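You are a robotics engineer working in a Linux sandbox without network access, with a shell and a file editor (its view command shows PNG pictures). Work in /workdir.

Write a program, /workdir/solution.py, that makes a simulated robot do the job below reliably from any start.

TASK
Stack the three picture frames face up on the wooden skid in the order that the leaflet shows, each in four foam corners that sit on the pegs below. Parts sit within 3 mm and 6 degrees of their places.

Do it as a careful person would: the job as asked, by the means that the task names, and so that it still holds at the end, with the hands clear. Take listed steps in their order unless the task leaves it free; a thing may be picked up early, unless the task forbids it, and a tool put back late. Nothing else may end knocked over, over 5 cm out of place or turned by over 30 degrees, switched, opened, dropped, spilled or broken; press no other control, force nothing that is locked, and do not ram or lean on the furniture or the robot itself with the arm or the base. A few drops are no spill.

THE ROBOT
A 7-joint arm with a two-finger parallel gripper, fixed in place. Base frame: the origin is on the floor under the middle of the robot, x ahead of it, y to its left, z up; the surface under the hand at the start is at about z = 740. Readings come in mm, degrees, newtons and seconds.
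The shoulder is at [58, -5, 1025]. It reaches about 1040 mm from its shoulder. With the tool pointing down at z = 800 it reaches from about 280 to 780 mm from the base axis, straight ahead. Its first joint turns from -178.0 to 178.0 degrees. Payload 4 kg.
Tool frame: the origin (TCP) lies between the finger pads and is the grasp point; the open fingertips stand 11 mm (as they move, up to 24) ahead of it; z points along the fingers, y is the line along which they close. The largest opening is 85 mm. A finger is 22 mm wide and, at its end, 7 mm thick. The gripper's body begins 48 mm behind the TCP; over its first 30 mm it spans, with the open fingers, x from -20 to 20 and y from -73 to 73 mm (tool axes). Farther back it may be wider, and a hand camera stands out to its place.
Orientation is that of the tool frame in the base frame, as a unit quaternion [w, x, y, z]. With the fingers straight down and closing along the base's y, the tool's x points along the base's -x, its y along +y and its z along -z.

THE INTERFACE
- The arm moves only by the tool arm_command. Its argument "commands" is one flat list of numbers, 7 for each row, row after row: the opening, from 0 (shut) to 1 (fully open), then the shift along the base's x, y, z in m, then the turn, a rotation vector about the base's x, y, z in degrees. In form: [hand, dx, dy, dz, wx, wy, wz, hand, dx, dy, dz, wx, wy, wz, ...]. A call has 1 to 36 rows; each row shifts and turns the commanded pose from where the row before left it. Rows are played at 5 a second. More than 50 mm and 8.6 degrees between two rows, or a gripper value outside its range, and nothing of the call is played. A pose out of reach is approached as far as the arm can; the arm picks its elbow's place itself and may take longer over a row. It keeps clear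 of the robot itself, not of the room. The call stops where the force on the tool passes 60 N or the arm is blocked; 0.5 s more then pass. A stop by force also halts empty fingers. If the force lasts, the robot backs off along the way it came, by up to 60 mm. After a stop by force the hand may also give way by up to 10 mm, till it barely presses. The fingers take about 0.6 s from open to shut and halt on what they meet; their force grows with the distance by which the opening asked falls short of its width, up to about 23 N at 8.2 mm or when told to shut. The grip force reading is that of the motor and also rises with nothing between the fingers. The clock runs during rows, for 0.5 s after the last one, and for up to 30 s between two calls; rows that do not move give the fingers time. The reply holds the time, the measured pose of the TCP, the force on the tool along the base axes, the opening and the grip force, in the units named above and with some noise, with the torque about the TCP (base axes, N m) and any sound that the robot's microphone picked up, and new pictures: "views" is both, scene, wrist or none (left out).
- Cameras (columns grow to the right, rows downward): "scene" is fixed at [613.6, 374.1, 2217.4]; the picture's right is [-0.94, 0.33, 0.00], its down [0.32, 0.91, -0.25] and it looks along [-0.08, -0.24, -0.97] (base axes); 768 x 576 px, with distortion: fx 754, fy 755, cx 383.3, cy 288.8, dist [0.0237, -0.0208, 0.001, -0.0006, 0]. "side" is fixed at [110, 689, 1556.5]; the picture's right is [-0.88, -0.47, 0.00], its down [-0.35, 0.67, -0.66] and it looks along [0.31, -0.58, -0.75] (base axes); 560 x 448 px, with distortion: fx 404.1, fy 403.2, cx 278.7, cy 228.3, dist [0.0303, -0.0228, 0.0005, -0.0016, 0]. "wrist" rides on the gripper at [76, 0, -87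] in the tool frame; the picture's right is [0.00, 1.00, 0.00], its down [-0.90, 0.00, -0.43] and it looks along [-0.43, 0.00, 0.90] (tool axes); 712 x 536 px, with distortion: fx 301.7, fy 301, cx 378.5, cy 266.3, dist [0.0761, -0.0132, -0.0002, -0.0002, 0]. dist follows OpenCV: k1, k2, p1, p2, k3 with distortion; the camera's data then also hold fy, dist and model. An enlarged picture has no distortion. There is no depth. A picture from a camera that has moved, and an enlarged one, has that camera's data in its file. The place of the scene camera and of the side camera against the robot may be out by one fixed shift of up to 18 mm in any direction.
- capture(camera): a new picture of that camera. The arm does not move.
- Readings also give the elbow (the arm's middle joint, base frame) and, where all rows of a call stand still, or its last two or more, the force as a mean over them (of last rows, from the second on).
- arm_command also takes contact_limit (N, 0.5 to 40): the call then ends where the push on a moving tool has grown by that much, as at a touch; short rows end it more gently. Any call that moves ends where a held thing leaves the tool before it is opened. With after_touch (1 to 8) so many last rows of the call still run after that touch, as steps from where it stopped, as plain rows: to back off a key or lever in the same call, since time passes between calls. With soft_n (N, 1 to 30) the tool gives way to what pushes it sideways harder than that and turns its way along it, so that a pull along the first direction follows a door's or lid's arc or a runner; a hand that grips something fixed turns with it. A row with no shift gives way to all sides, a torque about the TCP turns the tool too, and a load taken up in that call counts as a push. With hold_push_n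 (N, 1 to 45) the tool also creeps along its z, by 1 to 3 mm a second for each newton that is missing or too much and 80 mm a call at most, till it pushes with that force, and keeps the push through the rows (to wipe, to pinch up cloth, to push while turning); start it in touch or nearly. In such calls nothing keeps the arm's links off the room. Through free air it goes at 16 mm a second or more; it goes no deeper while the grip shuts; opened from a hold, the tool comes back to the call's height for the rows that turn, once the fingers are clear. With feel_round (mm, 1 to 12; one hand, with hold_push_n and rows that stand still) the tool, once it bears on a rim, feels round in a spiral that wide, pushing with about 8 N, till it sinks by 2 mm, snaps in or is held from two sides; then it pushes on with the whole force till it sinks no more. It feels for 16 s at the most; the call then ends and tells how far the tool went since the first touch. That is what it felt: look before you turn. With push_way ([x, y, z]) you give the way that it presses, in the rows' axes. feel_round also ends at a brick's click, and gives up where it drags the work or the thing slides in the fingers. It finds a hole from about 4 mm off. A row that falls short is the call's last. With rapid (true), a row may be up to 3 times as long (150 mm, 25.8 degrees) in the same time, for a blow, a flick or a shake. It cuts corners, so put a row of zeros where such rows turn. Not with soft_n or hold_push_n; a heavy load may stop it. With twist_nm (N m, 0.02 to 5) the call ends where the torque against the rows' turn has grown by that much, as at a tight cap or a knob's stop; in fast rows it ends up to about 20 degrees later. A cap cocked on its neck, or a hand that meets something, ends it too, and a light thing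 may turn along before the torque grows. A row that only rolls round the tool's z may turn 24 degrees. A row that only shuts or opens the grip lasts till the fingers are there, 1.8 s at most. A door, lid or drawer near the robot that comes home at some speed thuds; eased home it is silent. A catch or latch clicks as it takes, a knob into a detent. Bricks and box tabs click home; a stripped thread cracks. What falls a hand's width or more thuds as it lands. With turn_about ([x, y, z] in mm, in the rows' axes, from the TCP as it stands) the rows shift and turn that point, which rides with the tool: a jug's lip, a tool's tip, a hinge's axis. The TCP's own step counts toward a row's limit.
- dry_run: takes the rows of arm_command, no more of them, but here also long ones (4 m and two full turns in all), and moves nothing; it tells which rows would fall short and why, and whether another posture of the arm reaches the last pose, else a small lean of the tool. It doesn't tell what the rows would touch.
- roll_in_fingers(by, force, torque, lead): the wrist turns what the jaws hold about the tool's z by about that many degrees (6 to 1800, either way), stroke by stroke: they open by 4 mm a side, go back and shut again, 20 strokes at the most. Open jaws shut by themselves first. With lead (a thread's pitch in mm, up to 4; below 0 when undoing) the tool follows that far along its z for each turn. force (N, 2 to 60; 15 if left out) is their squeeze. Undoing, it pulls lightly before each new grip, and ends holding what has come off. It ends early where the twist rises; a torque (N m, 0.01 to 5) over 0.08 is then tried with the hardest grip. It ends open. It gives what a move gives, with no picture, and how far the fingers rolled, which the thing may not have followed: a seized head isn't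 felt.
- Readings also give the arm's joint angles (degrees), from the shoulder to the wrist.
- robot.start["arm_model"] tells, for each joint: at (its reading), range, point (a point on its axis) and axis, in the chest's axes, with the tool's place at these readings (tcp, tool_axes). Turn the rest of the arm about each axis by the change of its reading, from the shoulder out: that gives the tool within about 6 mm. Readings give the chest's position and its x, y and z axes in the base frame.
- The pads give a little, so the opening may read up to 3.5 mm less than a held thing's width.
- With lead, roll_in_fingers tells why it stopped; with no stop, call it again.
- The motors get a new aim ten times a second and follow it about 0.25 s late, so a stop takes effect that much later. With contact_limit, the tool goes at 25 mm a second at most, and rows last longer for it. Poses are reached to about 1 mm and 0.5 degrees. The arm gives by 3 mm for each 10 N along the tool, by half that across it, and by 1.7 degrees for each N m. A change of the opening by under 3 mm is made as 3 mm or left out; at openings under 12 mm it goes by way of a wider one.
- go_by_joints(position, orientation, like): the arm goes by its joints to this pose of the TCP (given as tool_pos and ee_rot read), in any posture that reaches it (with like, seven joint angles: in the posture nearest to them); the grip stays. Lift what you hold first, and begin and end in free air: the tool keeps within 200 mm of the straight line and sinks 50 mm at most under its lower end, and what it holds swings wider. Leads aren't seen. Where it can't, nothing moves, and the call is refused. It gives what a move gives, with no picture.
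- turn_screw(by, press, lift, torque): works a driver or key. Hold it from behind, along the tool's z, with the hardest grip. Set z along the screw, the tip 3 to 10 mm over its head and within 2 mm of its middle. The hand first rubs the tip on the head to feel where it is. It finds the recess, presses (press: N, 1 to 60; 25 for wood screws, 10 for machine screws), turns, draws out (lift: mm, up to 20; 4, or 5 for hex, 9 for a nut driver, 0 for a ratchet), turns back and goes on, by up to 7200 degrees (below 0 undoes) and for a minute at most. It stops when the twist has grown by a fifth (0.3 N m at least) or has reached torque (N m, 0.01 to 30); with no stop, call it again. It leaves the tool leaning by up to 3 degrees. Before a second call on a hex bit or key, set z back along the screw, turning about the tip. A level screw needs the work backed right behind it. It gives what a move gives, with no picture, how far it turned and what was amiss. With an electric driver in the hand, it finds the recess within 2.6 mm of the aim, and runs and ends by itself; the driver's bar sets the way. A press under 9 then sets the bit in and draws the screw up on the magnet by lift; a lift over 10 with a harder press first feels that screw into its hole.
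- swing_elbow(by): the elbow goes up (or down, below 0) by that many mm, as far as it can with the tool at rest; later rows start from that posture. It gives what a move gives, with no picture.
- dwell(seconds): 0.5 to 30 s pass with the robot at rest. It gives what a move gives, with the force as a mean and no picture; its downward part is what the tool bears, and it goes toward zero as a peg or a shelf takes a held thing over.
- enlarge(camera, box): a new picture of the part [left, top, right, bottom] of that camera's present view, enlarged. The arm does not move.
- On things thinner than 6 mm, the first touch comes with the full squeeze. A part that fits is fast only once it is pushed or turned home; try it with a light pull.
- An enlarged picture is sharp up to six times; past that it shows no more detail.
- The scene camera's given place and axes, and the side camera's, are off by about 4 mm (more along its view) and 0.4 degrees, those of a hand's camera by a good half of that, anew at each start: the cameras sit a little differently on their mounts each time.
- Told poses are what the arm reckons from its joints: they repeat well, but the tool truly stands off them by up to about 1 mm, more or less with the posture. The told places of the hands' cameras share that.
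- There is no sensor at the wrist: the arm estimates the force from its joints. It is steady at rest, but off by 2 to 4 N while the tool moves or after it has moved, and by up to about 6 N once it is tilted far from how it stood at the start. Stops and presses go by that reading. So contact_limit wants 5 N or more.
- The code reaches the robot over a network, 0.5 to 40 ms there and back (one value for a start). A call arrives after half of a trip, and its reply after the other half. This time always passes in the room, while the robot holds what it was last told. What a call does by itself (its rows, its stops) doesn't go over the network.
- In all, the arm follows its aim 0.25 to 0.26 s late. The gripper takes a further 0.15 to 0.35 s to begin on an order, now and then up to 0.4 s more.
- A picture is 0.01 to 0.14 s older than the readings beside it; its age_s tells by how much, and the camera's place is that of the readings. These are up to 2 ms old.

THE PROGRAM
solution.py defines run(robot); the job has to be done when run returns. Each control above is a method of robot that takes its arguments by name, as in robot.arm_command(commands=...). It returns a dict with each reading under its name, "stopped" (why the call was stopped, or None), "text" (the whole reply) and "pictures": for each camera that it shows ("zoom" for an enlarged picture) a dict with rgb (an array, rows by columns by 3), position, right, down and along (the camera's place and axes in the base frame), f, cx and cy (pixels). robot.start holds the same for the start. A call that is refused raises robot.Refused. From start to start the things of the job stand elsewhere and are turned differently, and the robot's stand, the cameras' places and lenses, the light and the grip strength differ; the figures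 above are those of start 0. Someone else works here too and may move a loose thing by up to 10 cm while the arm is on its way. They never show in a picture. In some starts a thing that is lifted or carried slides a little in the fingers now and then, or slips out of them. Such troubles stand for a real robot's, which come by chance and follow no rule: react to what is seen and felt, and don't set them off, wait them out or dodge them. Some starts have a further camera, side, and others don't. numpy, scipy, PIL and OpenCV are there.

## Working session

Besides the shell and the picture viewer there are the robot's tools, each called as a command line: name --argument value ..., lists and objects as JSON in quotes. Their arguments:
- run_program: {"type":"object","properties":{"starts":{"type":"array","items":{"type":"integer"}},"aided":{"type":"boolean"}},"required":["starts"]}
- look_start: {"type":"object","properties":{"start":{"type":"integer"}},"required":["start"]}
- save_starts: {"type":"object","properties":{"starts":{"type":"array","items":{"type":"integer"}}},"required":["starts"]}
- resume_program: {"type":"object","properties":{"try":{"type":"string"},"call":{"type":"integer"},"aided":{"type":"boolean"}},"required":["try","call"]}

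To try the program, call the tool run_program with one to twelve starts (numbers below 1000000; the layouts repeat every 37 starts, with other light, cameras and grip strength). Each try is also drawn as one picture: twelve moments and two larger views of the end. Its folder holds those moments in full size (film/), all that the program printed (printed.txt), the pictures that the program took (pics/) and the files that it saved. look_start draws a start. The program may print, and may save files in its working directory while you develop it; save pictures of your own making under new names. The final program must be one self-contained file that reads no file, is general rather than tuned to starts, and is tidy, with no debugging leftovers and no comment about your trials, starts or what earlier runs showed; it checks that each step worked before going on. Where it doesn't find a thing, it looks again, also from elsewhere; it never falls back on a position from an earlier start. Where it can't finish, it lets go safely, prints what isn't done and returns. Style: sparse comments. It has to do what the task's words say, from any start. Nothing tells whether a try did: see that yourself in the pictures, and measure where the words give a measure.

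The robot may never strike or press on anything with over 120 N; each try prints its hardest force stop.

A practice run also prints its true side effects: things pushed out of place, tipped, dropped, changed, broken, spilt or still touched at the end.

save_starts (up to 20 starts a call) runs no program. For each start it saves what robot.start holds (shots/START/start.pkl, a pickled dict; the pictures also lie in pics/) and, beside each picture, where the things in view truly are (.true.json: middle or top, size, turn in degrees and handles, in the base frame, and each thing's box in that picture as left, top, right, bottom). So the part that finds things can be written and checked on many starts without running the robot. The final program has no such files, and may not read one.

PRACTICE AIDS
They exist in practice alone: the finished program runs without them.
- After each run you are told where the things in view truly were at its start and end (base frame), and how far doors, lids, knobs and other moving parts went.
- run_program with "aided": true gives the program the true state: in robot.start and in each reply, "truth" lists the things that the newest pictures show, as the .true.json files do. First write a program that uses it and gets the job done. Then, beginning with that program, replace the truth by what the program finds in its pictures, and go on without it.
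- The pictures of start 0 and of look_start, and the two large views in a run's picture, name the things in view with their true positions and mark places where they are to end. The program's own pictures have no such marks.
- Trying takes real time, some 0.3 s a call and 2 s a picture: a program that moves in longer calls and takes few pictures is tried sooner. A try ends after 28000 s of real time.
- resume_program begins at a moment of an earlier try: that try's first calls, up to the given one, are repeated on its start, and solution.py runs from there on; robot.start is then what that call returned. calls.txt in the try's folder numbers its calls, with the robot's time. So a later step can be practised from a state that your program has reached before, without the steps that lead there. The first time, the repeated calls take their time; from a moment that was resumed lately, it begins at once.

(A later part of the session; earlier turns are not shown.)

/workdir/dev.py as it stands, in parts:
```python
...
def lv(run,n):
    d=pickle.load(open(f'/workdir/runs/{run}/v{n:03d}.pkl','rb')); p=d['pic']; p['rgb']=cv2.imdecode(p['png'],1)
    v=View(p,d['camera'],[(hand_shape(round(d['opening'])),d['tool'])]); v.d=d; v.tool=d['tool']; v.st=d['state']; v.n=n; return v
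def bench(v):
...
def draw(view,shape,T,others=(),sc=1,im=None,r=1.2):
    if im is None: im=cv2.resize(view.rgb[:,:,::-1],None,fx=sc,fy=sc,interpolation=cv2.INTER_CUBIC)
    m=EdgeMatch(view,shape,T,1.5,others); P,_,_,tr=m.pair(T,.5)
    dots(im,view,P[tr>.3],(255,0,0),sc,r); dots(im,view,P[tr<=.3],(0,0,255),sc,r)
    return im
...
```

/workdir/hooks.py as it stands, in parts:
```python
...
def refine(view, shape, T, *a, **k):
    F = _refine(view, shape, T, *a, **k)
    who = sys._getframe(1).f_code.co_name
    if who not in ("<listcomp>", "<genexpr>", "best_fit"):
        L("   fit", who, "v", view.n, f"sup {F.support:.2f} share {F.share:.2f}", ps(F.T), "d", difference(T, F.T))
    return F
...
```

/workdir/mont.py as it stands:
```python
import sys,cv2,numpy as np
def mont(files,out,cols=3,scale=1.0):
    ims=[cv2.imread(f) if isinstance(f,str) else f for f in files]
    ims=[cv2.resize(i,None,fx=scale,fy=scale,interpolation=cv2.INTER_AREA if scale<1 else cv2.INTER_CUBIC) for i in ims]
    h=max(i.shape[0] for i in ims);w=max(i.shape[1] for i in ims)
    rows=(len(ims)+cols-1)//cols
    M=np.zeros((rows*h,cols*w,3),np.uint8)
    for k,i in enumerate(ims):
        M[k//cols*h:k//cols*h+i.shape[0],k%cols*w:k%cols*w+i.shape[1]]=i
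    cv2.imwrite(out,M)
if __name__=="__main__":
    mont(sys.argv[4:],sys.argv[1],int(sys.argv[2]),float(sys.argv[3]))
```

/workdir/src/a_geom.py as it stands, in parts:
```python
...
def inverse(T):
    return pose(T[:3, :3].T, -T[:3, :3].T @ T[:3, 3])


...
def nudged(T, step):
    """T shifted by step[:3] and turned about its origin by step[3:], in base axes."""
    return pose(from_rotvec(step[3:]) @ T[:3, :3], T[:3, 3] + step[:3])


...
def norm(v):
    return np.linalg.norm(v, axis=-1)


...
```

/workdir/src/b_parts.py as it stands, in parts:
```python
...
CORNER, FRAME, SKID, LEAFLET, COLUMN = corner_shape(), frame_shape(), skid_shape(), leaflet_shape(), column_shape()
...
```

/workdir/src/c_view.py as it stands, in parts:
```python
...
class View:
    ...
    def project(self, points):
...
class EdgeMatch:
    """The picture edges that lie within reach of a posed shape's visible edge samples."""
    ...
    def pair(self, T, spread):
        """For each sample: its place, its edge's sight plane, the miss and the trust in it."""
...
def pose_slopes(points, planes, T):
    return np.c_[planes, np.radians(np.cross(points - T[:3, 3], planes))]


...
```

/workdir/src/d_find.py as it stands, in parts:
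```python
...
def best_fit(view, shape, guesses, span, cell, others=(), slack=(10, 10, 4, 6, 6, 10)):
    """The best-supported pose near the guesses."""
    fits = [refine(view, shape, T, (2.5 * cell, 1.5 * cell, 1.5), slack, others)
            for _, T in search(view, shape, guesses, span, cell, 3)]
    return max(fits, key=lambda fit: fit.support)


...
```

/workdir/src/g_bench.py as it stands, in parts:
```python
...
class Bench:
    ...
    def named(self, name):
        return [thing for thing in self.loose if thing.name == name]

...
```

```bash
cd /workdir; cat > t6.py <<'EOF'
from dev import *
# fit held / free corners with extra freedom: scale along x,y,z of the corner, and a uniform inset
def fit(v,T,others=()):
    par=np.zeros(3)
    base=CORNER.points.copy(); 
    for it in range(3):
        m=EdgeMatch(v,CORNER,T,1.5,others); loc=m.local.copy()
        for sp in (.6,.5,.4,.3,.3):
            m.local=loc*(1+par/48)
            P,N,r,tr=m.pair(T,sp)
            J=np.c_[pose_slopes(P,N,T),(N@T[:3,:3])*loc/48]
            W=J.T*tr*m.weights/.3**2
            S=np.diag([1e-3]*6+[.01,.01,100])
            d=np.linalg.solve(W@J+S,-W@r-S@np.r_[np.zeros(6),par]); T=nudged(T,d[:6]); par+=d[6:]
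    return T,par,np.sqrt((tr*r*r).sum()/tr.sum())
run='005_start0'
for n in (17,29,35,41,47,58,64,70,77,88,107,117,126):
    v=lv(run,n); T0=refine(v,CORNER,v.tool@v.st['in_hand'],(2,1),(6,2,6,2,8,2),axes=v.tool[:3,:3]).T
    T,par,rms=fit(v,T0); ih=inverse(v.tool)@T
    print(n,'closing along','xy'[int(abs(ih[1,1])>.7)],par,round(rms,3),(T-T0)[:3,3]@v.tool[:3,:3])
for n in (14,32,30,36,42,48,59,65):
    v=lv(run,n); c=v.eye+v.camera[:3,2]*0; b=bench(v)
    t=min(b.named('corner'),key=lambda t:norm(v.project(t.centre)-[356,268]))
    T0=best_fit(v,CORNER,[t.T],8,2.0).T; T,par,rms=fit(v,T0); print(n,'free',par,round(rms,3),(T-T0)[:3,3]@v.tool[:3,:3])
ims=[]
for n in (29,41):
    v=lv(run,n); T0=refine(v,CORNER,v.tool@v.st['in_hand'],(2,1),(6,2,6,2,8,2),axes=v.tool[:3,:3]).T
    ims.append(draw(v,CORNER,T0,sc=1.4,r=1))
mont(ims,'v/a.png',2,1)
EOF
python3 t6.py
```

```text
17 closing along y [-0.74 -1.41 -0.  ] 0.113 [ 1.5   0.2  -1.62]
29 closing along y [-1.14 -1.74 -0.  ] 0.114 [ 1.9   0.3  -2.09]
35 closing along x [-1.89 -0.72 -0.  ] 0.117 [ 1.2   0.26 -1.45]
41 closing along y [-1.6 -2.4 -0. ] 0.12 [ 2.13 -0.52 -3.27]
47 closing along x [-1.11  0.07 -0.  ] 0.14 [ 0.53 -0.07 -0.57]
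58 closing along y [ 0.06 -1.   -0.  ] 0.138 [ 0.8   0.1  -1.08]
64 closing along y [-0.23 -1.24 -0.  ] 0.123 [ 0.94 -0.15 -0.96]
70 closing along x [-2.17 -1.36 -0.  ] 0.099 [ 1.65 -0.19 -2.5 ]
77 closing along x [-2.26 -1.57 -0.  ] 0.111 [ 2.04  0.21 -3.18]
88 closing along y [-1.95 -2.65 -0.  ] 0.146 [ 2.59 -0.67 -3.49]
107 closing along y [-0.53 -1.12 -0.  ] 0.084 [ 1.01 -0.11 -1.14]
117 closing along y [-0.5  -1.59 -0.  ] 0.118 [ 1.65 -0.24 -1.88]
126 closing along x [-2.72 -2.25 -0.  ] 0.114 [ 2.72  0.48 -4.2 ]
14 free [-2.02 -1.66 -0.  ] 0.106 [ 2.96  0.04 -5.83]
32 free [-1.16 -1.39 -0.  ] 0.076 [ 2.06 -0.02 -3.95]
30 free [-1.69 -1.71 -0.  ] 0.092 [ 1.49  0.2  -5.05]
36 free [-1.96 -1.96 -0.  ] 0.077 [ 1.61 -0.17 -5.7 ]
42 free [-2.76 -3.2  -0.  ] 0.17 [ 1.38 -0.91 -8.95]
48 free [-1.88 -1.85 -0.  ] 0.098 [ 1.55 -0.18 -5.43]
59 free [-1.79 -1.83 -0.  ] 0.056 [ 0.53 -0.16 -5.19]
65 free [-0.89 -0.83 -0.  ] 0.083 [ 0.7   0.07 -2.49]
```

View /workdir/v/a.png

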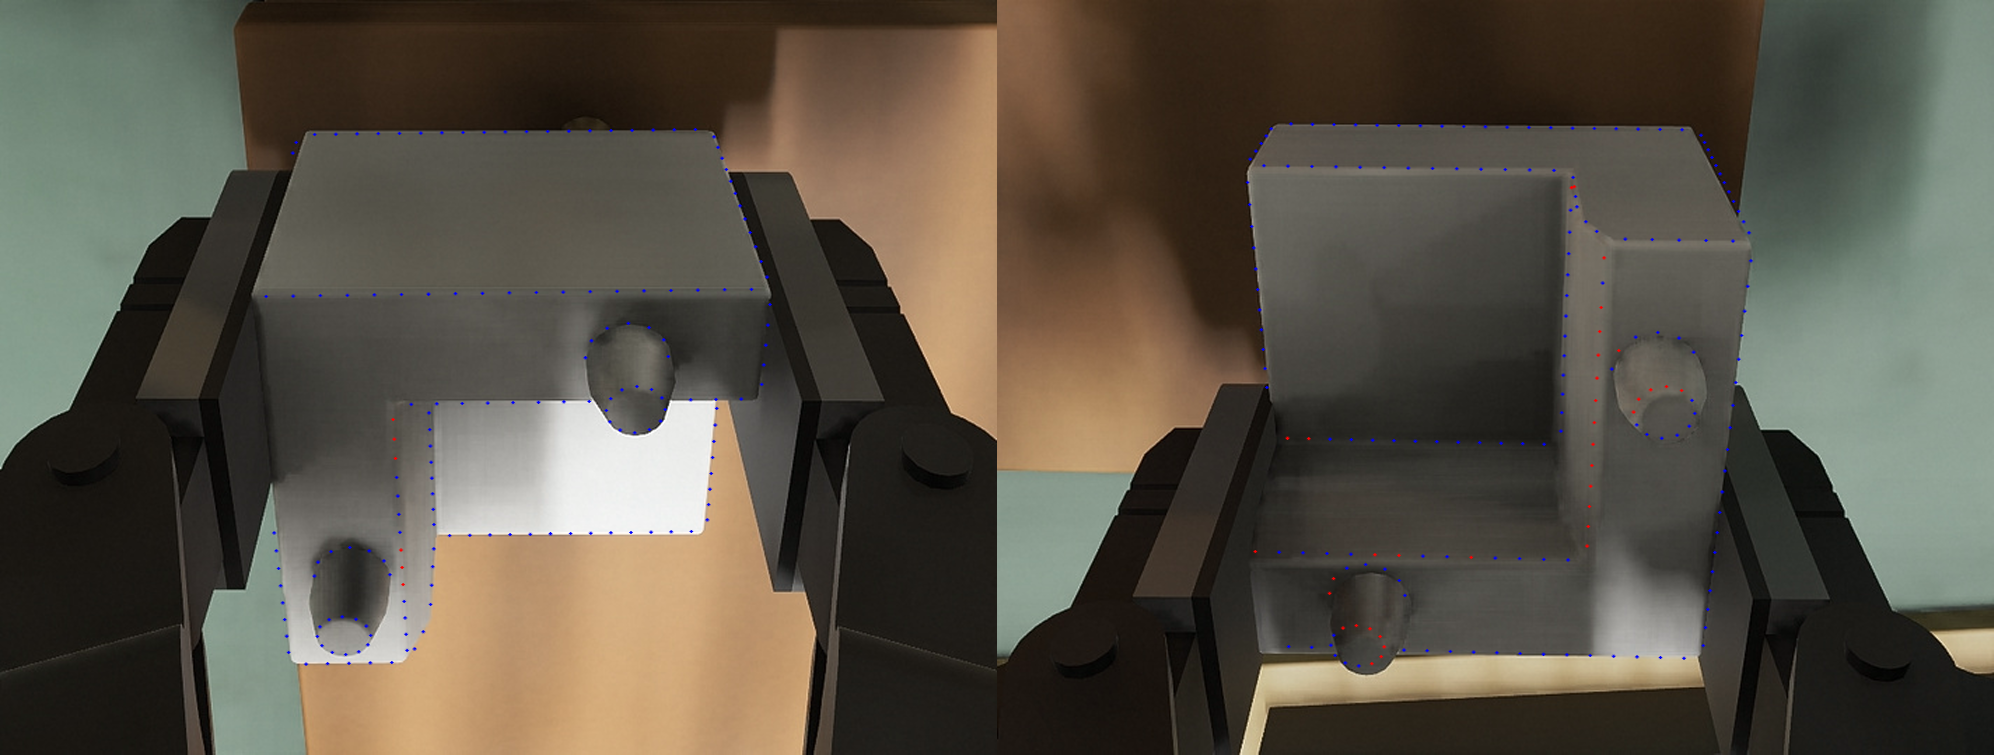

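```bash
cd /workdir; grep -n -E "choose|best locate|missing|find_corners|> take" runs/005_start0/log.txt | sed -n '22,200p' | cut -c1-200 | grep -v "> choose"; grep -n -B3 -A22 "no clear way" runs/005_start0/log.txt | cut -c1-150
```

```text
62:[ 30   66.4    16]   missing {}
63:[ 31   66.4    16]    best locate v 14 sup 0.79 share 0.60 [615.3  35.8 739.6] yaw -174.1 tilt 0.3
64:[ 31   66.4    16] > take <corner [615.3  35.8 739.6] yaw -174.1 tilt 0.3> <plan w48.0 o64.0 c0.0 lean 0 roll 2 slot [-71.8 -51.8   0. ]>
138:[ 84  122.3    17] < choose [<corner [331.5  90.8 743. ] yaw 53.3 tilt 1.0>, <plan w48.0 o64.0 c0.0 lean 1 roll -53 slot [ 71.8 -51.8   0. ]>]
141:[ 86  125.0    18]   missing {}
142:[ 87  125.0    18]    best locate v 32 sup 0.82 share 0.60 [330.2  91.4 739.5] yaw 53.2 tilt 0.1
143:[ 87  125.0    18] > take <corner [330.2  91.4 739.5] yaw 53.2 tilt 0.1> <plan w48.0 o64.0 c0.0 lean 0 roll -53 slot [ 71.8 -51.8   0. ]>
167:[102  149.7    18] < choose [<corner [323.5 -59.7 740.8] yaw 119.2 tilt 0.5>, <plan w48.0 o64.0 c0.0 lean 1 roll 134 slot [71.8 51.8  0. ]>]
170:[104  152.4    19]   missing {}
171:[105  152.4    19]    best locate v 38 sup 0.82 share 0.53 [323.9 -60.4 739.8] yaw 119.0 tilt 0.3
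172:[105  152.4    19] > take <corner [323.9 -60.4 739.8] yaw 119.0 tilt 0.3> <plan w48.0 o64.0 c0.0 lean 0 roll 134 slot [71.8 51.8  0. ]>
197:[121  179.8    20] < choose [<corner [ 475.5 -165.3  743.1] yaw -79.3 tilt 2.2>, <plan w48.0 o64.0 c0.0 lean 2 roll -59 slot [-71.8  51.8   0. ]>]
200:[123  183.2    20]   missing {}
201:[124  183.2    20]    best locate v 44 sup 0.77 share 0.55 [ 475.2 -165.1  745.2] yaw 10.9 tilt 0.3
202:[124  183.2    21] > take <corner [ 475.2 -165.1  745.2] yaw 10.9 tilt 0.3> <plan w48.0 o64.0 c0.0 lean 0 roll -56 slot [-71.8  51.8   0. ]>
227:[140  204.4    22] < choose [<black [381.9 246.4 746.9] yaw 2.7 tilt 0.4>, <plan w22.0 o42.0 c0.0 lean 0 roll -40 slot [ 0.  0. 14.]>]
234:[144  212.3    22]    fit find_corners v 49 sup 0.44 share 0.50 [427.3 277.5 743.7] yaw -177.1 tilt 1.6 d [0.7 1.6 0.7 0.8 1.3 2.9]
235:[144  212.3    23]   missing {}
236:[145  212.3    23]    best locate v 50 sup 0.85 share 0.67 [382.3 246.2 746.8] yaw 2.9 tilt 0.1
237:[145  212.3    24] > take <black [382.3 246.2 746.8] yaw 2.9 tilt 0.1> <plan w22.0 o42.0 c0.0 lean 0 roll -40 slot [ 0.  0. 14.]>
260:[159  236.9    24] < choose [<corner [ 366.5 -155.9  744. ] yaw -41.4 tilt 0.5>, <plan w48.0 o64.0 c0.0 lean 1 roll -15 slot [-71.8 -51.8  31. ]>]
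265:[163  245.4    25]   missing {}
266:[164  245.4    25]    best locate v 55 sup 0.77 share 0.53 [ 366.6 -157.8  745.6] yaw -41.1 tilt 0.0
267:[164  245.4    25] > take <corner [ 366.6 -157.8  745.6] yaw -41.1 tilt 0.0> <plan w48.0 o64.0 c0.0 lean 0 roll -14 slot [-71.8 -51.8  31. ]>
294:[182  271.6    25] < choose [<corner [ 430.  -244.1  743.2] yaw -90.5 tilt 2.7>, <plan w48.0 o64.0 c0.0 lean 3 roll 122 slot [ 71.8 -51.8  31. ]>]
297:[184  273.8    26]   missing {}
298:[185  273.8    26]    best locate v 61 sup 0.81 share 0.60 [ 428.6 -246.   745. ] yaw -89.6 tilt 0.4
299:[185  273.8    26] > take <corner [ 428.6 -246.   745. ] yaw -89.6 tilt 0.4> <plan w48.0 o64.0 c0.0 lean 0 roll 123 slot [ 71.8 -51.8  31. ]>
326:[203  301.2    27] < choose [<corner [ 509.4 -246.5  743.3] yaw -92.9 tilt 0.5>, <plan w48.0 o64.0 c0.0 lean 0 roll 27 slot [71.8 51.8 31. ]>]
329:[205  305.5    28]   missing {}
330:[206  305.5    28]    best locate v 67 sup 0.80 share 0.53 [ 508.3 -247.4  745.8] yaw -92.6 tilt 0.4
331:[206  305.5    28] > take <corner [ 508.3 -247.4  745.8] yaw -92.6 tilt 0.4> <plan w48.0 o64.0 c0.0 lean 0 roll 27 slot [71.8 51.8 31. ]>
355:[221  328.5    29] < choose [<corner [427.3 277.5 743.7] yaw -177.1 tilt 1.6>, <plan w48.0 o64.0 c0.0 lean 2 roll 55 slot [-71.8  51.8  31. ]>]
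359:[224  334.3    30]    fit find_corners v 72 sup 0.60 share 0.38 [391.6 399.3 743.1] yaw -93.8 tilt 4.7 d [-1.7  0.5  0.1  2.6  3.9 -3.7]
360:[224  334.3    30]   missing {}
362:[224  334.3    30] < choose [<corner [ 357.3 -260.7  744.9] yaw -9.0 tilt 0.9>, <plan w48.0 o64.0 c0.0 lean 1 roll 124 slot [-71.8  51.8  31. ]>]
365:[226  341.4    31]   missing {}
366:[227  341.4    31]    best locate v 74 sup 0.78 share 0.53 [ 358.2 -261.7  745.6] yaw -9.0 tilt 0.3
367:[227  341.4    31] > take <corner [ 358.2 -261.7  745.6] yaw -9.0 tilt 0.3> <plan w48.0 o64.0 c0.0 lean 0 roll 124 slot [-71.8  51.8  31. ]>
390:[241  360.8    33] < choose [<red [567.2 389.5 747.4] yaw 18.5 tilt 0.3>, <plan w22.0 o42.0 c0.0 lean 0 roll -23 slot [ 0.  0. 45.]>]
395:[244  369.4    34]   missing {}
396:[245  369.4    34]    best locate v 80 sup 0.86 share 0.72 [567.3 389.6 746.7] yaw 18.6 tilt 0.0
397:[245  369.4    35] > take <red [567.3 389.6 746.7] yaw 18.6 tilt 0.0> <plan w22.0 o42.0 c0.0 lean 0 roll -23 slot [ 0.  0. 45.]>
420:[259  394.4    35] < choose [<corner [ 596.8 -294.1  744.6] yaw -13.5 tilt 1.5>, <plan w48.0 o64.0 c0.0 lean 2 roll 16 slot [-71.8 -51.8  62. ]>]
425:[263  402.2    36]   missing {}
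426:[264  402.2    36]    best locate v 85 sup 0.76 share 0.53 [ 596.2 -292.6  745.1] yaw -13.7 tilt 0.3
427:[264  402.2    37] > take <corner [ 596.2 -292.6  745.1] yaw -13.7 tilt 0.3> <plan w48.0 o64.0 c0.0 lean 0 roll 15 slot [-71.8 -51.8  62. ]>
451:[279  425.0    37] < choose [<corner [391.6 399.3 743.1] yaw -93.8 tilt 4.7>, <plan w15.0 o31.0 c6.0 lean 5 roll 36 slot [ 71.8 -51.8  62. ]>]
456:[282  432.7    39]   missing {}
458:[282  432.7    39] < choose [<corner [ 316.5 -377.9  746.1] yaw -99.9 tilt 2.2>, <plan w48.0 o64.0 c0.0 lean 2 roll 135 slot [ 71.8 -51.8  62. ]>]
462:[285  444.1    40]   missing {}
463:[286  444.1    40]    best locate v 92 sup 0.80 share 0.59 [ 317.6 -378.4  743.2] yaw -100.8 tilt 8.9
464:[286  444.1    40] > take <corner [ 317.6 -378.4  743.2] yaw -100.8 tilt 8.9> <plan w48.0 o64.0 c0.0 lean 1 roll 134 slot [ 71.8 -51.8  62. ]>
536:[337  500.2    42] < choose [<corner [ 683.6 -425.   741.1] yaw -30.9 tilt 0.6>, <plan w48.0 o64.0 c0.0 lean 6 roll 3 slot [71.8 51.8 62. ]>]
539:[339  505.7    43]   missing {}
540:[340  505.7    43]    best locate v 110 sup 0.81 share 0.53 [ 684.1 -424.2  739.6] yaw -30.8 tilt 0.1
541:[340  505.7    43] > take <corner [ 684.1 -424.2  739.6] yaw -30.8 tilt 0.1> <plan w48.0 o64.0 c0.0 lean 5 roll 3 slot [71.8 51.8 62. ]>
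551:[346  517.3    45]   missing {}
559:[350  524.6    45] < choose [<corner [ 519.2 -286.   745.3] yaw -29.4 tilt 2.1>, <plan w48.0 o64.0 c0.0 lean 2 roll 2 slot [71.8 51.8 62. ]>]
562:[352  525.7    46]   missing {}
563:[353  525.7    46]    best locate v 114 sup 0.77 share 0.54 [ 520.2 -285.2  745.5] yaw -30.4 tilt 0.2
564:[353  525.7    46] > take <corner [ 520.2 -285.2  745.5] yaw -30.4 tilt 0.2> <plan w48.0 o64.0 c0.0 lean 0 roll 1 slot [71.8 51.8 62. ]>
590:[370  552.3    47] < choose [<corner [ 491.3 -493.8  741.8] yaw 101.9 tilt 1.7>, <plan w48.0 o64.0 c0.0 lean 2 roll -120 slot [-71.8  51.8  62. ]>]
594:[373  560.7    48]   missing {}
595:[374  560.7    48]    best locate v 120 sup 0.80 share 0.54 [ 491.6 -493.9  739.5] yaw 101.5 tilt 0.4
596:[374  560.7    48] > take <corner [ 491.6 -493.9  739.5] yaw 101.5 tilt 0.4> <plan w48.0 o64.0 c0.0 lean 0 roll -121 slot [-71.8  51.8  62. ]>
631:[397  596.2    50] < choose [<gold [381.1 433.9 744.2] yaw 86.3 tilt 0.6>, <plan w22.0 o42.0 c0.0 lean 1 roll 28 slot [ 0.  0. 76.]>]
636:[400  604.9    51]   missing {}
637:[401  604.9    51]    best locate v 129 sup 0.84 share 0.72 [380.7 433.5 746.5] yaw 86.3 tilt 0.1
638:[401  604.9    52] > take <gold [380.7 433.5 746.5] yaw 86.3 tilt 0.1> <plan w22.0 o42.0 c0.0 lean 0 roll 28 slot [ 0.  0. 76.]>
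544-[343  512.9    43]   . arm_c 4 [ 672.  -416.5  767.9] F [0.4, -0.7, 2.9] op 46.8 [-32  74  14  27 -14  74   8] joints allow a turn about the tool'
545-[344  514.4    43]   . arm_c 5 [ 671.8 -416.   827.3] F [-0.5, 2.5, 0.3] op 46.8 [-32  72  14  22 -14  82   7] joints allow a turn about the tool'
546-[344  514.4    43] > put [71.8 51.8 62. ] yaw 180.0 tilt 0.0
547:[344  514.4    44] ! TROUBLE in put there is no clear way
548-[344  514.4    44] > set_down
549-[345  517.3    44]   . arm_c 9 [ 507.8 -278.   831.6] F [-0.7, 1.6, -0.4] op 46.8 [-23  40  15  93 -14  44  14] joints allow a turn about the tool
550-[345  517.3    44] > scan
551-[346  517.3    45]   missing {}
552-[347  517.3    45]    fit measure_held v 112 sup 0.59 share 0.57 [ 519.4 -286.1  802.4] yaw -28.9 tilt 1.5 d [-1.3 -0.8 -0.9 -1.5  0.7  0.8]
553-[348  521.4    45]   . arm_c 15 [ 507.8 -277.5  774.4] F [0.5, 0.9, 1.4] op 46.8 [-24  45  13  95 -16  36  14] joints allow a turn about the tool'
554-[348  521.4    45] > let_go
555-[349  523.1    45]   . arm_c 4 [ 507.8 -277.6  774.4] F [0.5, 0.7, 1.1] op 64.4 [-24  45  13  95 -16  36  14] joints allow a turn about the tool's
556-[350  524.6    45]   . arm_c 5 [ 503.5 -275.9  828. ] F [0.9, 0.8, 1.2] op 64.4 [-22  40  15  94 -14  43  13] joints allow a turn about the tool's
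557-[350  524.6    45] < let_go <corner [ 519.2 -286.   745.3] yaw -29.4 tilt 2.1>
558-[350  524.6    45] > choose corner [[71.8 51.8 62. ] yaw 180.0 tilt 0.0]
559-[350  524.6    45] < choose [<corner [ 519.2 -286.   745.3] yaw -29.4 tilt 2.1>, <plan w48.0 o64.0 c0.0 lean 2 roll 2 slot [71.8 51.8 62. ]>]
560-[351  525.7    45]   . arm_c 2 [ 509.1 -275.   843. ] F [0.5, -0.4, 0.9] op 64.4 [-21  41  16  87 -11  54  11] joints allow a turn about the tool'
561-[351  525.7    45] > scan
562-[352  525.7    46]   missing {}
563-[353  525.7    46]    best locate v 114 sup 0.77 share 0.54 [ 520.2 -285.2  745.5] yaw -30.4 tilt 0.2
564-[353  525.7    46] > take <corner [ 520.2 -285.2  745.5] yaw -30.4 tilt 0.2> <plan w48.0 o64.0 c0.0 lean 0 roll 1 slot [71.8 51.8 62. ]>
565-[354  527.8    46]   . arm_c 2 [ 507.8 -278.8  844.2] F [1.0, 0.3, 1.1] op 64.4 [-23  41  16  87 -13  54  12] joints allow a turn about the tool's
566-[355  531.5    46]   . arm_c 16 [ 507.4 -278.6  773.1] F [-1.2, 2.7, 1.2] op 64.4 [-24  48  14  89 -14  45  13] joints allow a turn about the tool
567-[356  533.4    46]   . arm_c 4 [ 507.5 -278.6  773.4] F [-1.2, 2.7, 1.2] op 46.8 [-24  48  14  89 -14  45  13] joints allow a turn about the tool'
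568-[357  534.9    46]   . arm_c 5 [ 507.8 -278.6  833.4] F [0.2, -0.5, 2.2] op 46.8 [-23  42  15  87 -13  53  12] joints allow a turn about the tool'
569-[357  534.9    46] > put [71.8 51.8 62. ] yaw 180.0 tilt 0.0
```

```bash
cd /workdir; ls; wc -l src/*.py hooks.py build.sh; cat build.sh; cat src/a_geom.py src/b_parts.py
```

```text
build.sh
col.py
data
dev.py
exp_head.py
exp_ik.py
hooks.py
ins.py
leaf.py
measure.py
measure2.py
mont.py
pics
pm.py
runs
shots
solution.py
src
start0
t1.py
t2.py
t3.py
t4.py
t5.py
t6.py
v
  170 src/a_geom.py
  134 src/b_parts.py
  133 src/c_view.py
  152 src/d_find.py
  128 src/e_reach.py
   97 src/f_arm.py
  289 src/g_bench.py
  264 src/h_job.py
   82 hooks.py
    5 build.sh
 1454 total
#!/bin/bash
cd /workdir
cat src/*.py > solution.py
[ "$1" = final ] || cat hooks.py >> solution.py
python3 -c "import ast;ast.parse(open('solution.py').read())" && wc -l solution.py
"""Stacks three picture frames in foam corners on a skid, in the order of the leaflet.

Lengths are in mm, angles in degrees, poses are 4x4 matrices in the base frame.
"""
import collections
import functools
import itertools

import cv2
import numpy as np
from scipy.spatial import ConvexHull
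from scipy.spatial.transform import Rotation

UP = np.array([0.0, 0.0, 1.0])


# ---------------------------------------------------------------- geometry

def rot(axis, angle):
    c, s = np.cos(np.radians(angle)), np.sin(np.radians(angle))
    i, j = {"x": (1, 2), "y": (2, 0), "z": (0, 1)}[axis]
    R = np.eye(3)
    R[i, i], R[i, j], R[j, i], R[j, j] = c, -s, s, c
    return R


def from_rotvec(vector):
    return Rotation.from_rotvec(vector, degrees=True).as_matrix()


def to_rotvec(R):
    return Rotation.from_matrix(R).as_rotvec(degrees=True)


def pose(R=None, p=(0, 0, 0)):
    T = np.eye(4)
    if R is not None:
        T[:3, :3] = R
    T[:3, 3] = p
    return T


def inverse(T):
    return pose(T[:3, :3].T, -T[:3, :3].T @ T[:3, 3])


def apply(T, points):
    return np.asarray(points, float) @ T[:3, :3].T + T[:3, 3]


def shifted(T, by):
    return pose(T[:3, :3], T[:3, 3] + by)


def nudged(T, step):
    """T shifted by step[:3] and turned about its origin by step[3:], in base axes."""
    return pose(from_rotvec(step[3:]) @ T[:3, :3], T[:3, 3] + step[:3])


def difference(A, B):
    """The step that nudges A into B."""
    return np.r_[B[:3, 3] - A[:3, 3], to_rotvec(B[:3, :3] @ A[:3, :3].T)]


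def norm(v):
    return np.linalg.norm(v, axis=-1)


def unit(v):
    return v / np.maximum(norm(v), 1e-9)[..., None]


def tilt_of(T):
    return np.degrees(np.arccos(np.clip(T[2, 2], -1, 1)))


def lean_of(T):
    """How far a tool leans from pointing straight down."""
    return 180 - tilt_of(T)


def heading(v):
    return np.degrees(np.arctan2(v[1], v[0]))


def wrapped(angle):
    return (angle + 180) % 360 - 180


def box(xs, ys, zs):
    return np.array(list(itertools.product(xs, ys, zs)), float)


def ring(x, y, z):
    return [(-x, -y, z), (x, -y, z), (x, y, z), (-x, y, z), (-x, -y, z)]


class Shape:
    """Convex solids, sample points along their edges, and the extra berth that the hand gives them."""

    def __init__(self, spacing=3.0, berth=0.0):
        self.spacing, self.berth = spacing, berth
        self.solids, self.balls = [], []
        self.vertices = np.zeros((0, 3))
        self.points = np.zeros((0, 3))
        self.tangents = np.zeros((0, 3))
        self.weights = np.zeros(0)

    def add_solid(self, vertices):
        self.solids.append(np.unique(ConvexHull(vertices).equations.round(6), axis=0))
        self.balls.append((vertices.mean(axis=0), norm(vertices - vertices.mean(axis=0)).max()))
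        self.vertices = np.vstack([self.vertices, vertices])

    def add_samples(self, points, tangents, weight):
        self.points = np.vstack([self.points, points])
        self.tangents = np.vstack([self.tangents, np.broadcast_to(tangents, points.shape)])
        self.weights = np.r_[self.weights, np.broadcast_to(weight, len(points))]

    def add_edges(self, chain, weight=1.0):
        chain = np.array(chain, float)
        for a, b in zip(chain, chain[1:]):
            count = max(1, int(norm(b - a) / self.spacing))
            along = (np.arange(count)[:, None] + 0.75) / (count + 0.5)
            self.add_samples(a + along * (b - a), unit(b - a), weight)

    def add_circle(self, centre, radius, weight):
        angles = np.arange(12) * np.pi / 6
        spokes = np.c_[np.cos(angles), np.sin(angles), 0 * angles]
        self.add_samples(spokes * radius + centre, np.cross(UP, spokes), weight)
        return spokes * radius + centre

    def add_peg(self, x, y, z):
        foot = self.add_circle((x, y, z), PEG_RADIUS, 0.3)
        tip = self.add_circle((x, y, z + PEG_HEIGHT), PEG_TIP_RADIUS, 0.6)
        self.add_solid(np.vstack([foot, foot + UP * PEG_SHANK, tip]))

    def add_shape(self, other, T):
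        back = inverse(T)
        self.solids += [planes @ back for planes in other.solids]
        self.balls += [(apply(T, centre), radius) for centre, radius in other.balls]
        self.vertices = np.vstack([self.vertices, apply(T, other.vertices)])
        self.add_samples(apply(T, other.points), other.tangents @ T[:3, :3].T, other.weights)

    def middle(self):
        return (self.vertices.min(axis=0) + self.vertices.max(axis=0)) / 2

    def radius(self):
        return norm(self.vertices - self.middle).max()

    def hides(self, points, eye):
        """Which points are hidden from the eye; both are in the shape's own frame."""
        hidden = np.zeros(len(points), bool)
        rays = unit(points - eye)
        for planes, (centre, radius) in zip(self.solids, self.balls):
            near = ~hidden & ((rays @ (centre - eye)) ** 2 > norm(centre - eye) ** 2 - radius ** 2)
            if near.any():
                start = points[near] @ planes[:, :3].T + planes[:, 3] + 0.05
                slope = (eye - points[near]) @ planes[:, :3].T + 1e-9
                enters = np.where(slope < 0, -start / slope, 0).max(axis=1).clip(min=0)
                leaves = np.where(slope > 0, -start / slope, 1).min(axis=1).clip(max=1)
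                hidden[near] = enters < leaves
        return hidden

    def distance(self, points):
        """A lower bound of each point's distance from the shape, negative inside."""
        return np.min([(points @ s[:, :3].T + s[:, 3]).max(axis=1) for s in self.solids], axis=0)


# ---------------------------------------------------------------- the parts

TABLE, BOARD = 740.0, 6.0
PEG_RADIUS, PEG_TIP_RADIUS, PEG_SHANK, PEG_HEIGHT = 3.9, 2.6, 3.0, 7.1
CORNER_WIDTH, CORNER_HEIGHT, CORNER_FLOOR = 48.0, 31.0, 14.0
CORNER_PEGS = [(-16.5, 11.0), (11.0, -16.5)]
BAR_WIDTH = 22.0
SKID_HEIGHT = 27.0
LEAFLET_LEAN = 60.0
LEAFLET_STEPS = [(134, 244), (0, 156), (-136, 69)]
COLOURS = ("black", "red", "gold")


def corner_shape():
    """Origin under the middle; the walls stand along -x and -y."""
    shape = Shape(2.5)
    h, top, floor = CORNER_WIDTH / 2, CORNER_HEIGHT, CORNER_FLOOR
    wall, rim, bevel = -9.2, -11.3, 25.7
    shape.add_solid(box((-h, h), (-h, h), (0, floor)))
    section = [(-h, 0), (wall, 0), (wall, bevel), (rim, top), (-h, top)]
    for order, peg in zip(([0, 1, 2], [1, 0, 2]), CORNER_PEGS):
        shape.add_solid(np.array([(x, y, z) for x, z in section for y in (-h, h)])[:, order])
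        for weight, chain in (
                (1.0, [(-h, -h, top), (-h, h, top), (rim, h, top), (wall, h, bevel), (wall, h, floor), (h, h, floor)]),
                (1.0, [(-h, h, 0), (-h, h, top)]),
                (0.8, [(-h, -h, 0), (-h, h, 0), (h, h, 0)]),
                (0.3, [(rim, rim, top), (rim, h, top)]),
                (0.2, [(wall, wall, floor), (wall, h, floor)])):
            shape.add_edges(np.array(chain)[:, order], weight)
        shape.add_peg(*peg, top)
        shape.add_circle((*peg, 0), 4.4, 0.8)
    shape.add_edges([(-h, -h, 0), (-h, -h, top)])
    shape.add_edges([(h, h, 0), (h, h, floor)])
    return shape


def frame_shape():
    """Origin under the middle, face up, the long bars along x."""
    shape = Shape(5.0)
    for section in ([(0, 0), (0, 15), (1, 16), (7, 16), (9, 14), (9, 0)],
                    [(8, 0), (8, 14), (BAR_WIDTH, 10.5), (BAR_WIDTH, 0)]):
        for k in range(4):
            shape.add_solid(np.array([ring(80 - d, 60 - d, z)[k + j] for d, z in section for j in (0, 1)]))
    for inset, z, weight in ((0, 0, 0.6), (0, 15, 1.0), (1, 16, 0.3), (7, 16, 0.6), (9, 14, 0.6),
                             (17, 12, 0.4), (BAR_WIDTH, 11, 1.0), (BAR_WIDTH, 0, 0.3)):
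        shape.add_edges(ring(80 - inset, 60 - inset, z), weight)
    return shape


def corner_slots(level):
    """The four corner poses of a level, in the skid's frame."""
    return [pose(rot("z", 90 * k), point) for k, point in enumerate(ring(71.8, 51.8, level * CORNER_HEIGHT)[:4])]


def frame_slot(level):
    return pose(p=(0, 0, level * CORNER_HEIGHT + CORNER_FLOOR))


def skid_shape():
    """Origin in the middle of the deck."""
    shape = Shape(4.0)
    shape.add_solid(box((-105, 105), (-85, 85), (-SKID_HEIGHT, 0)))
    shape.add_edges(ring(105, 85, 0))
    for slot, peg in itertools.product(corner_slots(0), CORNER_PEGS):
        shape.add_peg(*apply(slot, (*peg, 0)))
    return shape


def on_sheet(right, up):
    """Leaflet frame: origin in the middle of its foot, x away from the reader, y to the reader's left."""
    right, up = np.broadcast_arrays(right, up)
    return np.stack([up, -right, 0 * up], axis=-1) @ rot("y", -LEAFLET_LEAN).T


def leaflet_shape():
    shape = Shape(10.0, berth=12.0)
    sheet = on_sheet([-212, 212, 212, -212, -212], [0, 0, 303, 303, 0])
    shape.add_solid(np.vstack([sheet, box([300], (-212, 212), [0])]))
    shape.add_edges(sheet)
    return shape


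def column_shape():
    """The robot's own base."""
    shape = Shape()
    shape.add_solid(np.array([rot("z", angle) @ (65, 0, z) for angle in range(0, 360, 45) for z in (-300, 70)]))
    return shape


CORNER, FRAME, SKID, LEAFLET, COLUMN = corner_shape(), frame_shape(), skid_shape(), leaflet_shape(), column_shape()

# The sides on which a part can lie, each with the number of turns that bring it upright.
RESTS = {CORNER: [((0, 0, -1), 0), ((-1, 0, 0), 1), ((0, -1, 0), 1), ((1, 0, 0), 1), ((0, 1, 0), 1),
                  ((-0.16, -0.16, 0.97), 2), ((0.37, 0.37, 0.85), 2)],
         FRAME: [((0, 0, -1), 0), ((0, 1, 0), 1), ((0, -1, 0), 1), ((1, 0, 0), 1), ((-1, 0, 0), 1), ((0, 0, 1), 2)]}


def finger_reach(opening):
    """How far the fingertips stand ahead of the TCP."""
    return float(np.interp(opening, [0, 14, 30, 48, 62, 85], [24.2, 24.2, 23.2, 21.3, 18.0, 10.6]))


@functools.lru_cache(maxsize=None)
def hand_shape(opening):
    """The hand in the tool frame; its samples are points to test for clearance."""
    shape = Shape()
    gap, tip = opening / 2, finger_reach(opening)
    knuckle = 58 + 0.18 * opening
    sections = [(11, gap, gap + 7.5, tip), (11, gap, gap + 13, tip - 19), (14, gap, gap + 22, tip - 38),
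                (20, gap * 0.7, knuckle, -52), (20, 0, knuckle, -85)]
    solids = [box((-20, 20), (-40, 40), (-85, -48)), box((-38, 38), (-43, 43), (-140, -78)),
              box((-65, -35), (-25, 25), (-135, -68)), box((30, 85), (-47, 47), (-180, -135)),
              box((-47, 47), (-47, 47), (-350, -135))]
    for side, pair in itertools.product((-1, 1), zip(sections, sections[1:])):
        solids.append(np.vstack([box((-x, x), (side * near, side * far), [z]) for x, near, far, z in pair]))
    for solid in solids:
        shape.add_solid(solid)
    camera = box((60, 105), (-18, 18), (-125, -80))
    for solid in [*solids, camera]:
        shape.add_samples(filled_box(solid), UP, 1.0)
    return shape


def filled_box(vertices):
    """A lattice over a solid that is given by its eight vertices in binary order."""
    count = 5 if np.ptp(vertices, axis=0).max() > 60 else 4
    shares = np.linspace(0, 1, count)
    blend = np.c_[1 - shares, shares]
    lattice = np.einsum("ai,bj,ck,ijkd->abcd", blend, blend, blend, vertices.reshape(2, 2, 2, 3))
    outer = np.ones((count,) * 3, bool)
    outer[1:-1, 1:-1, 1:-1] = False
    return lattice[outer]
```

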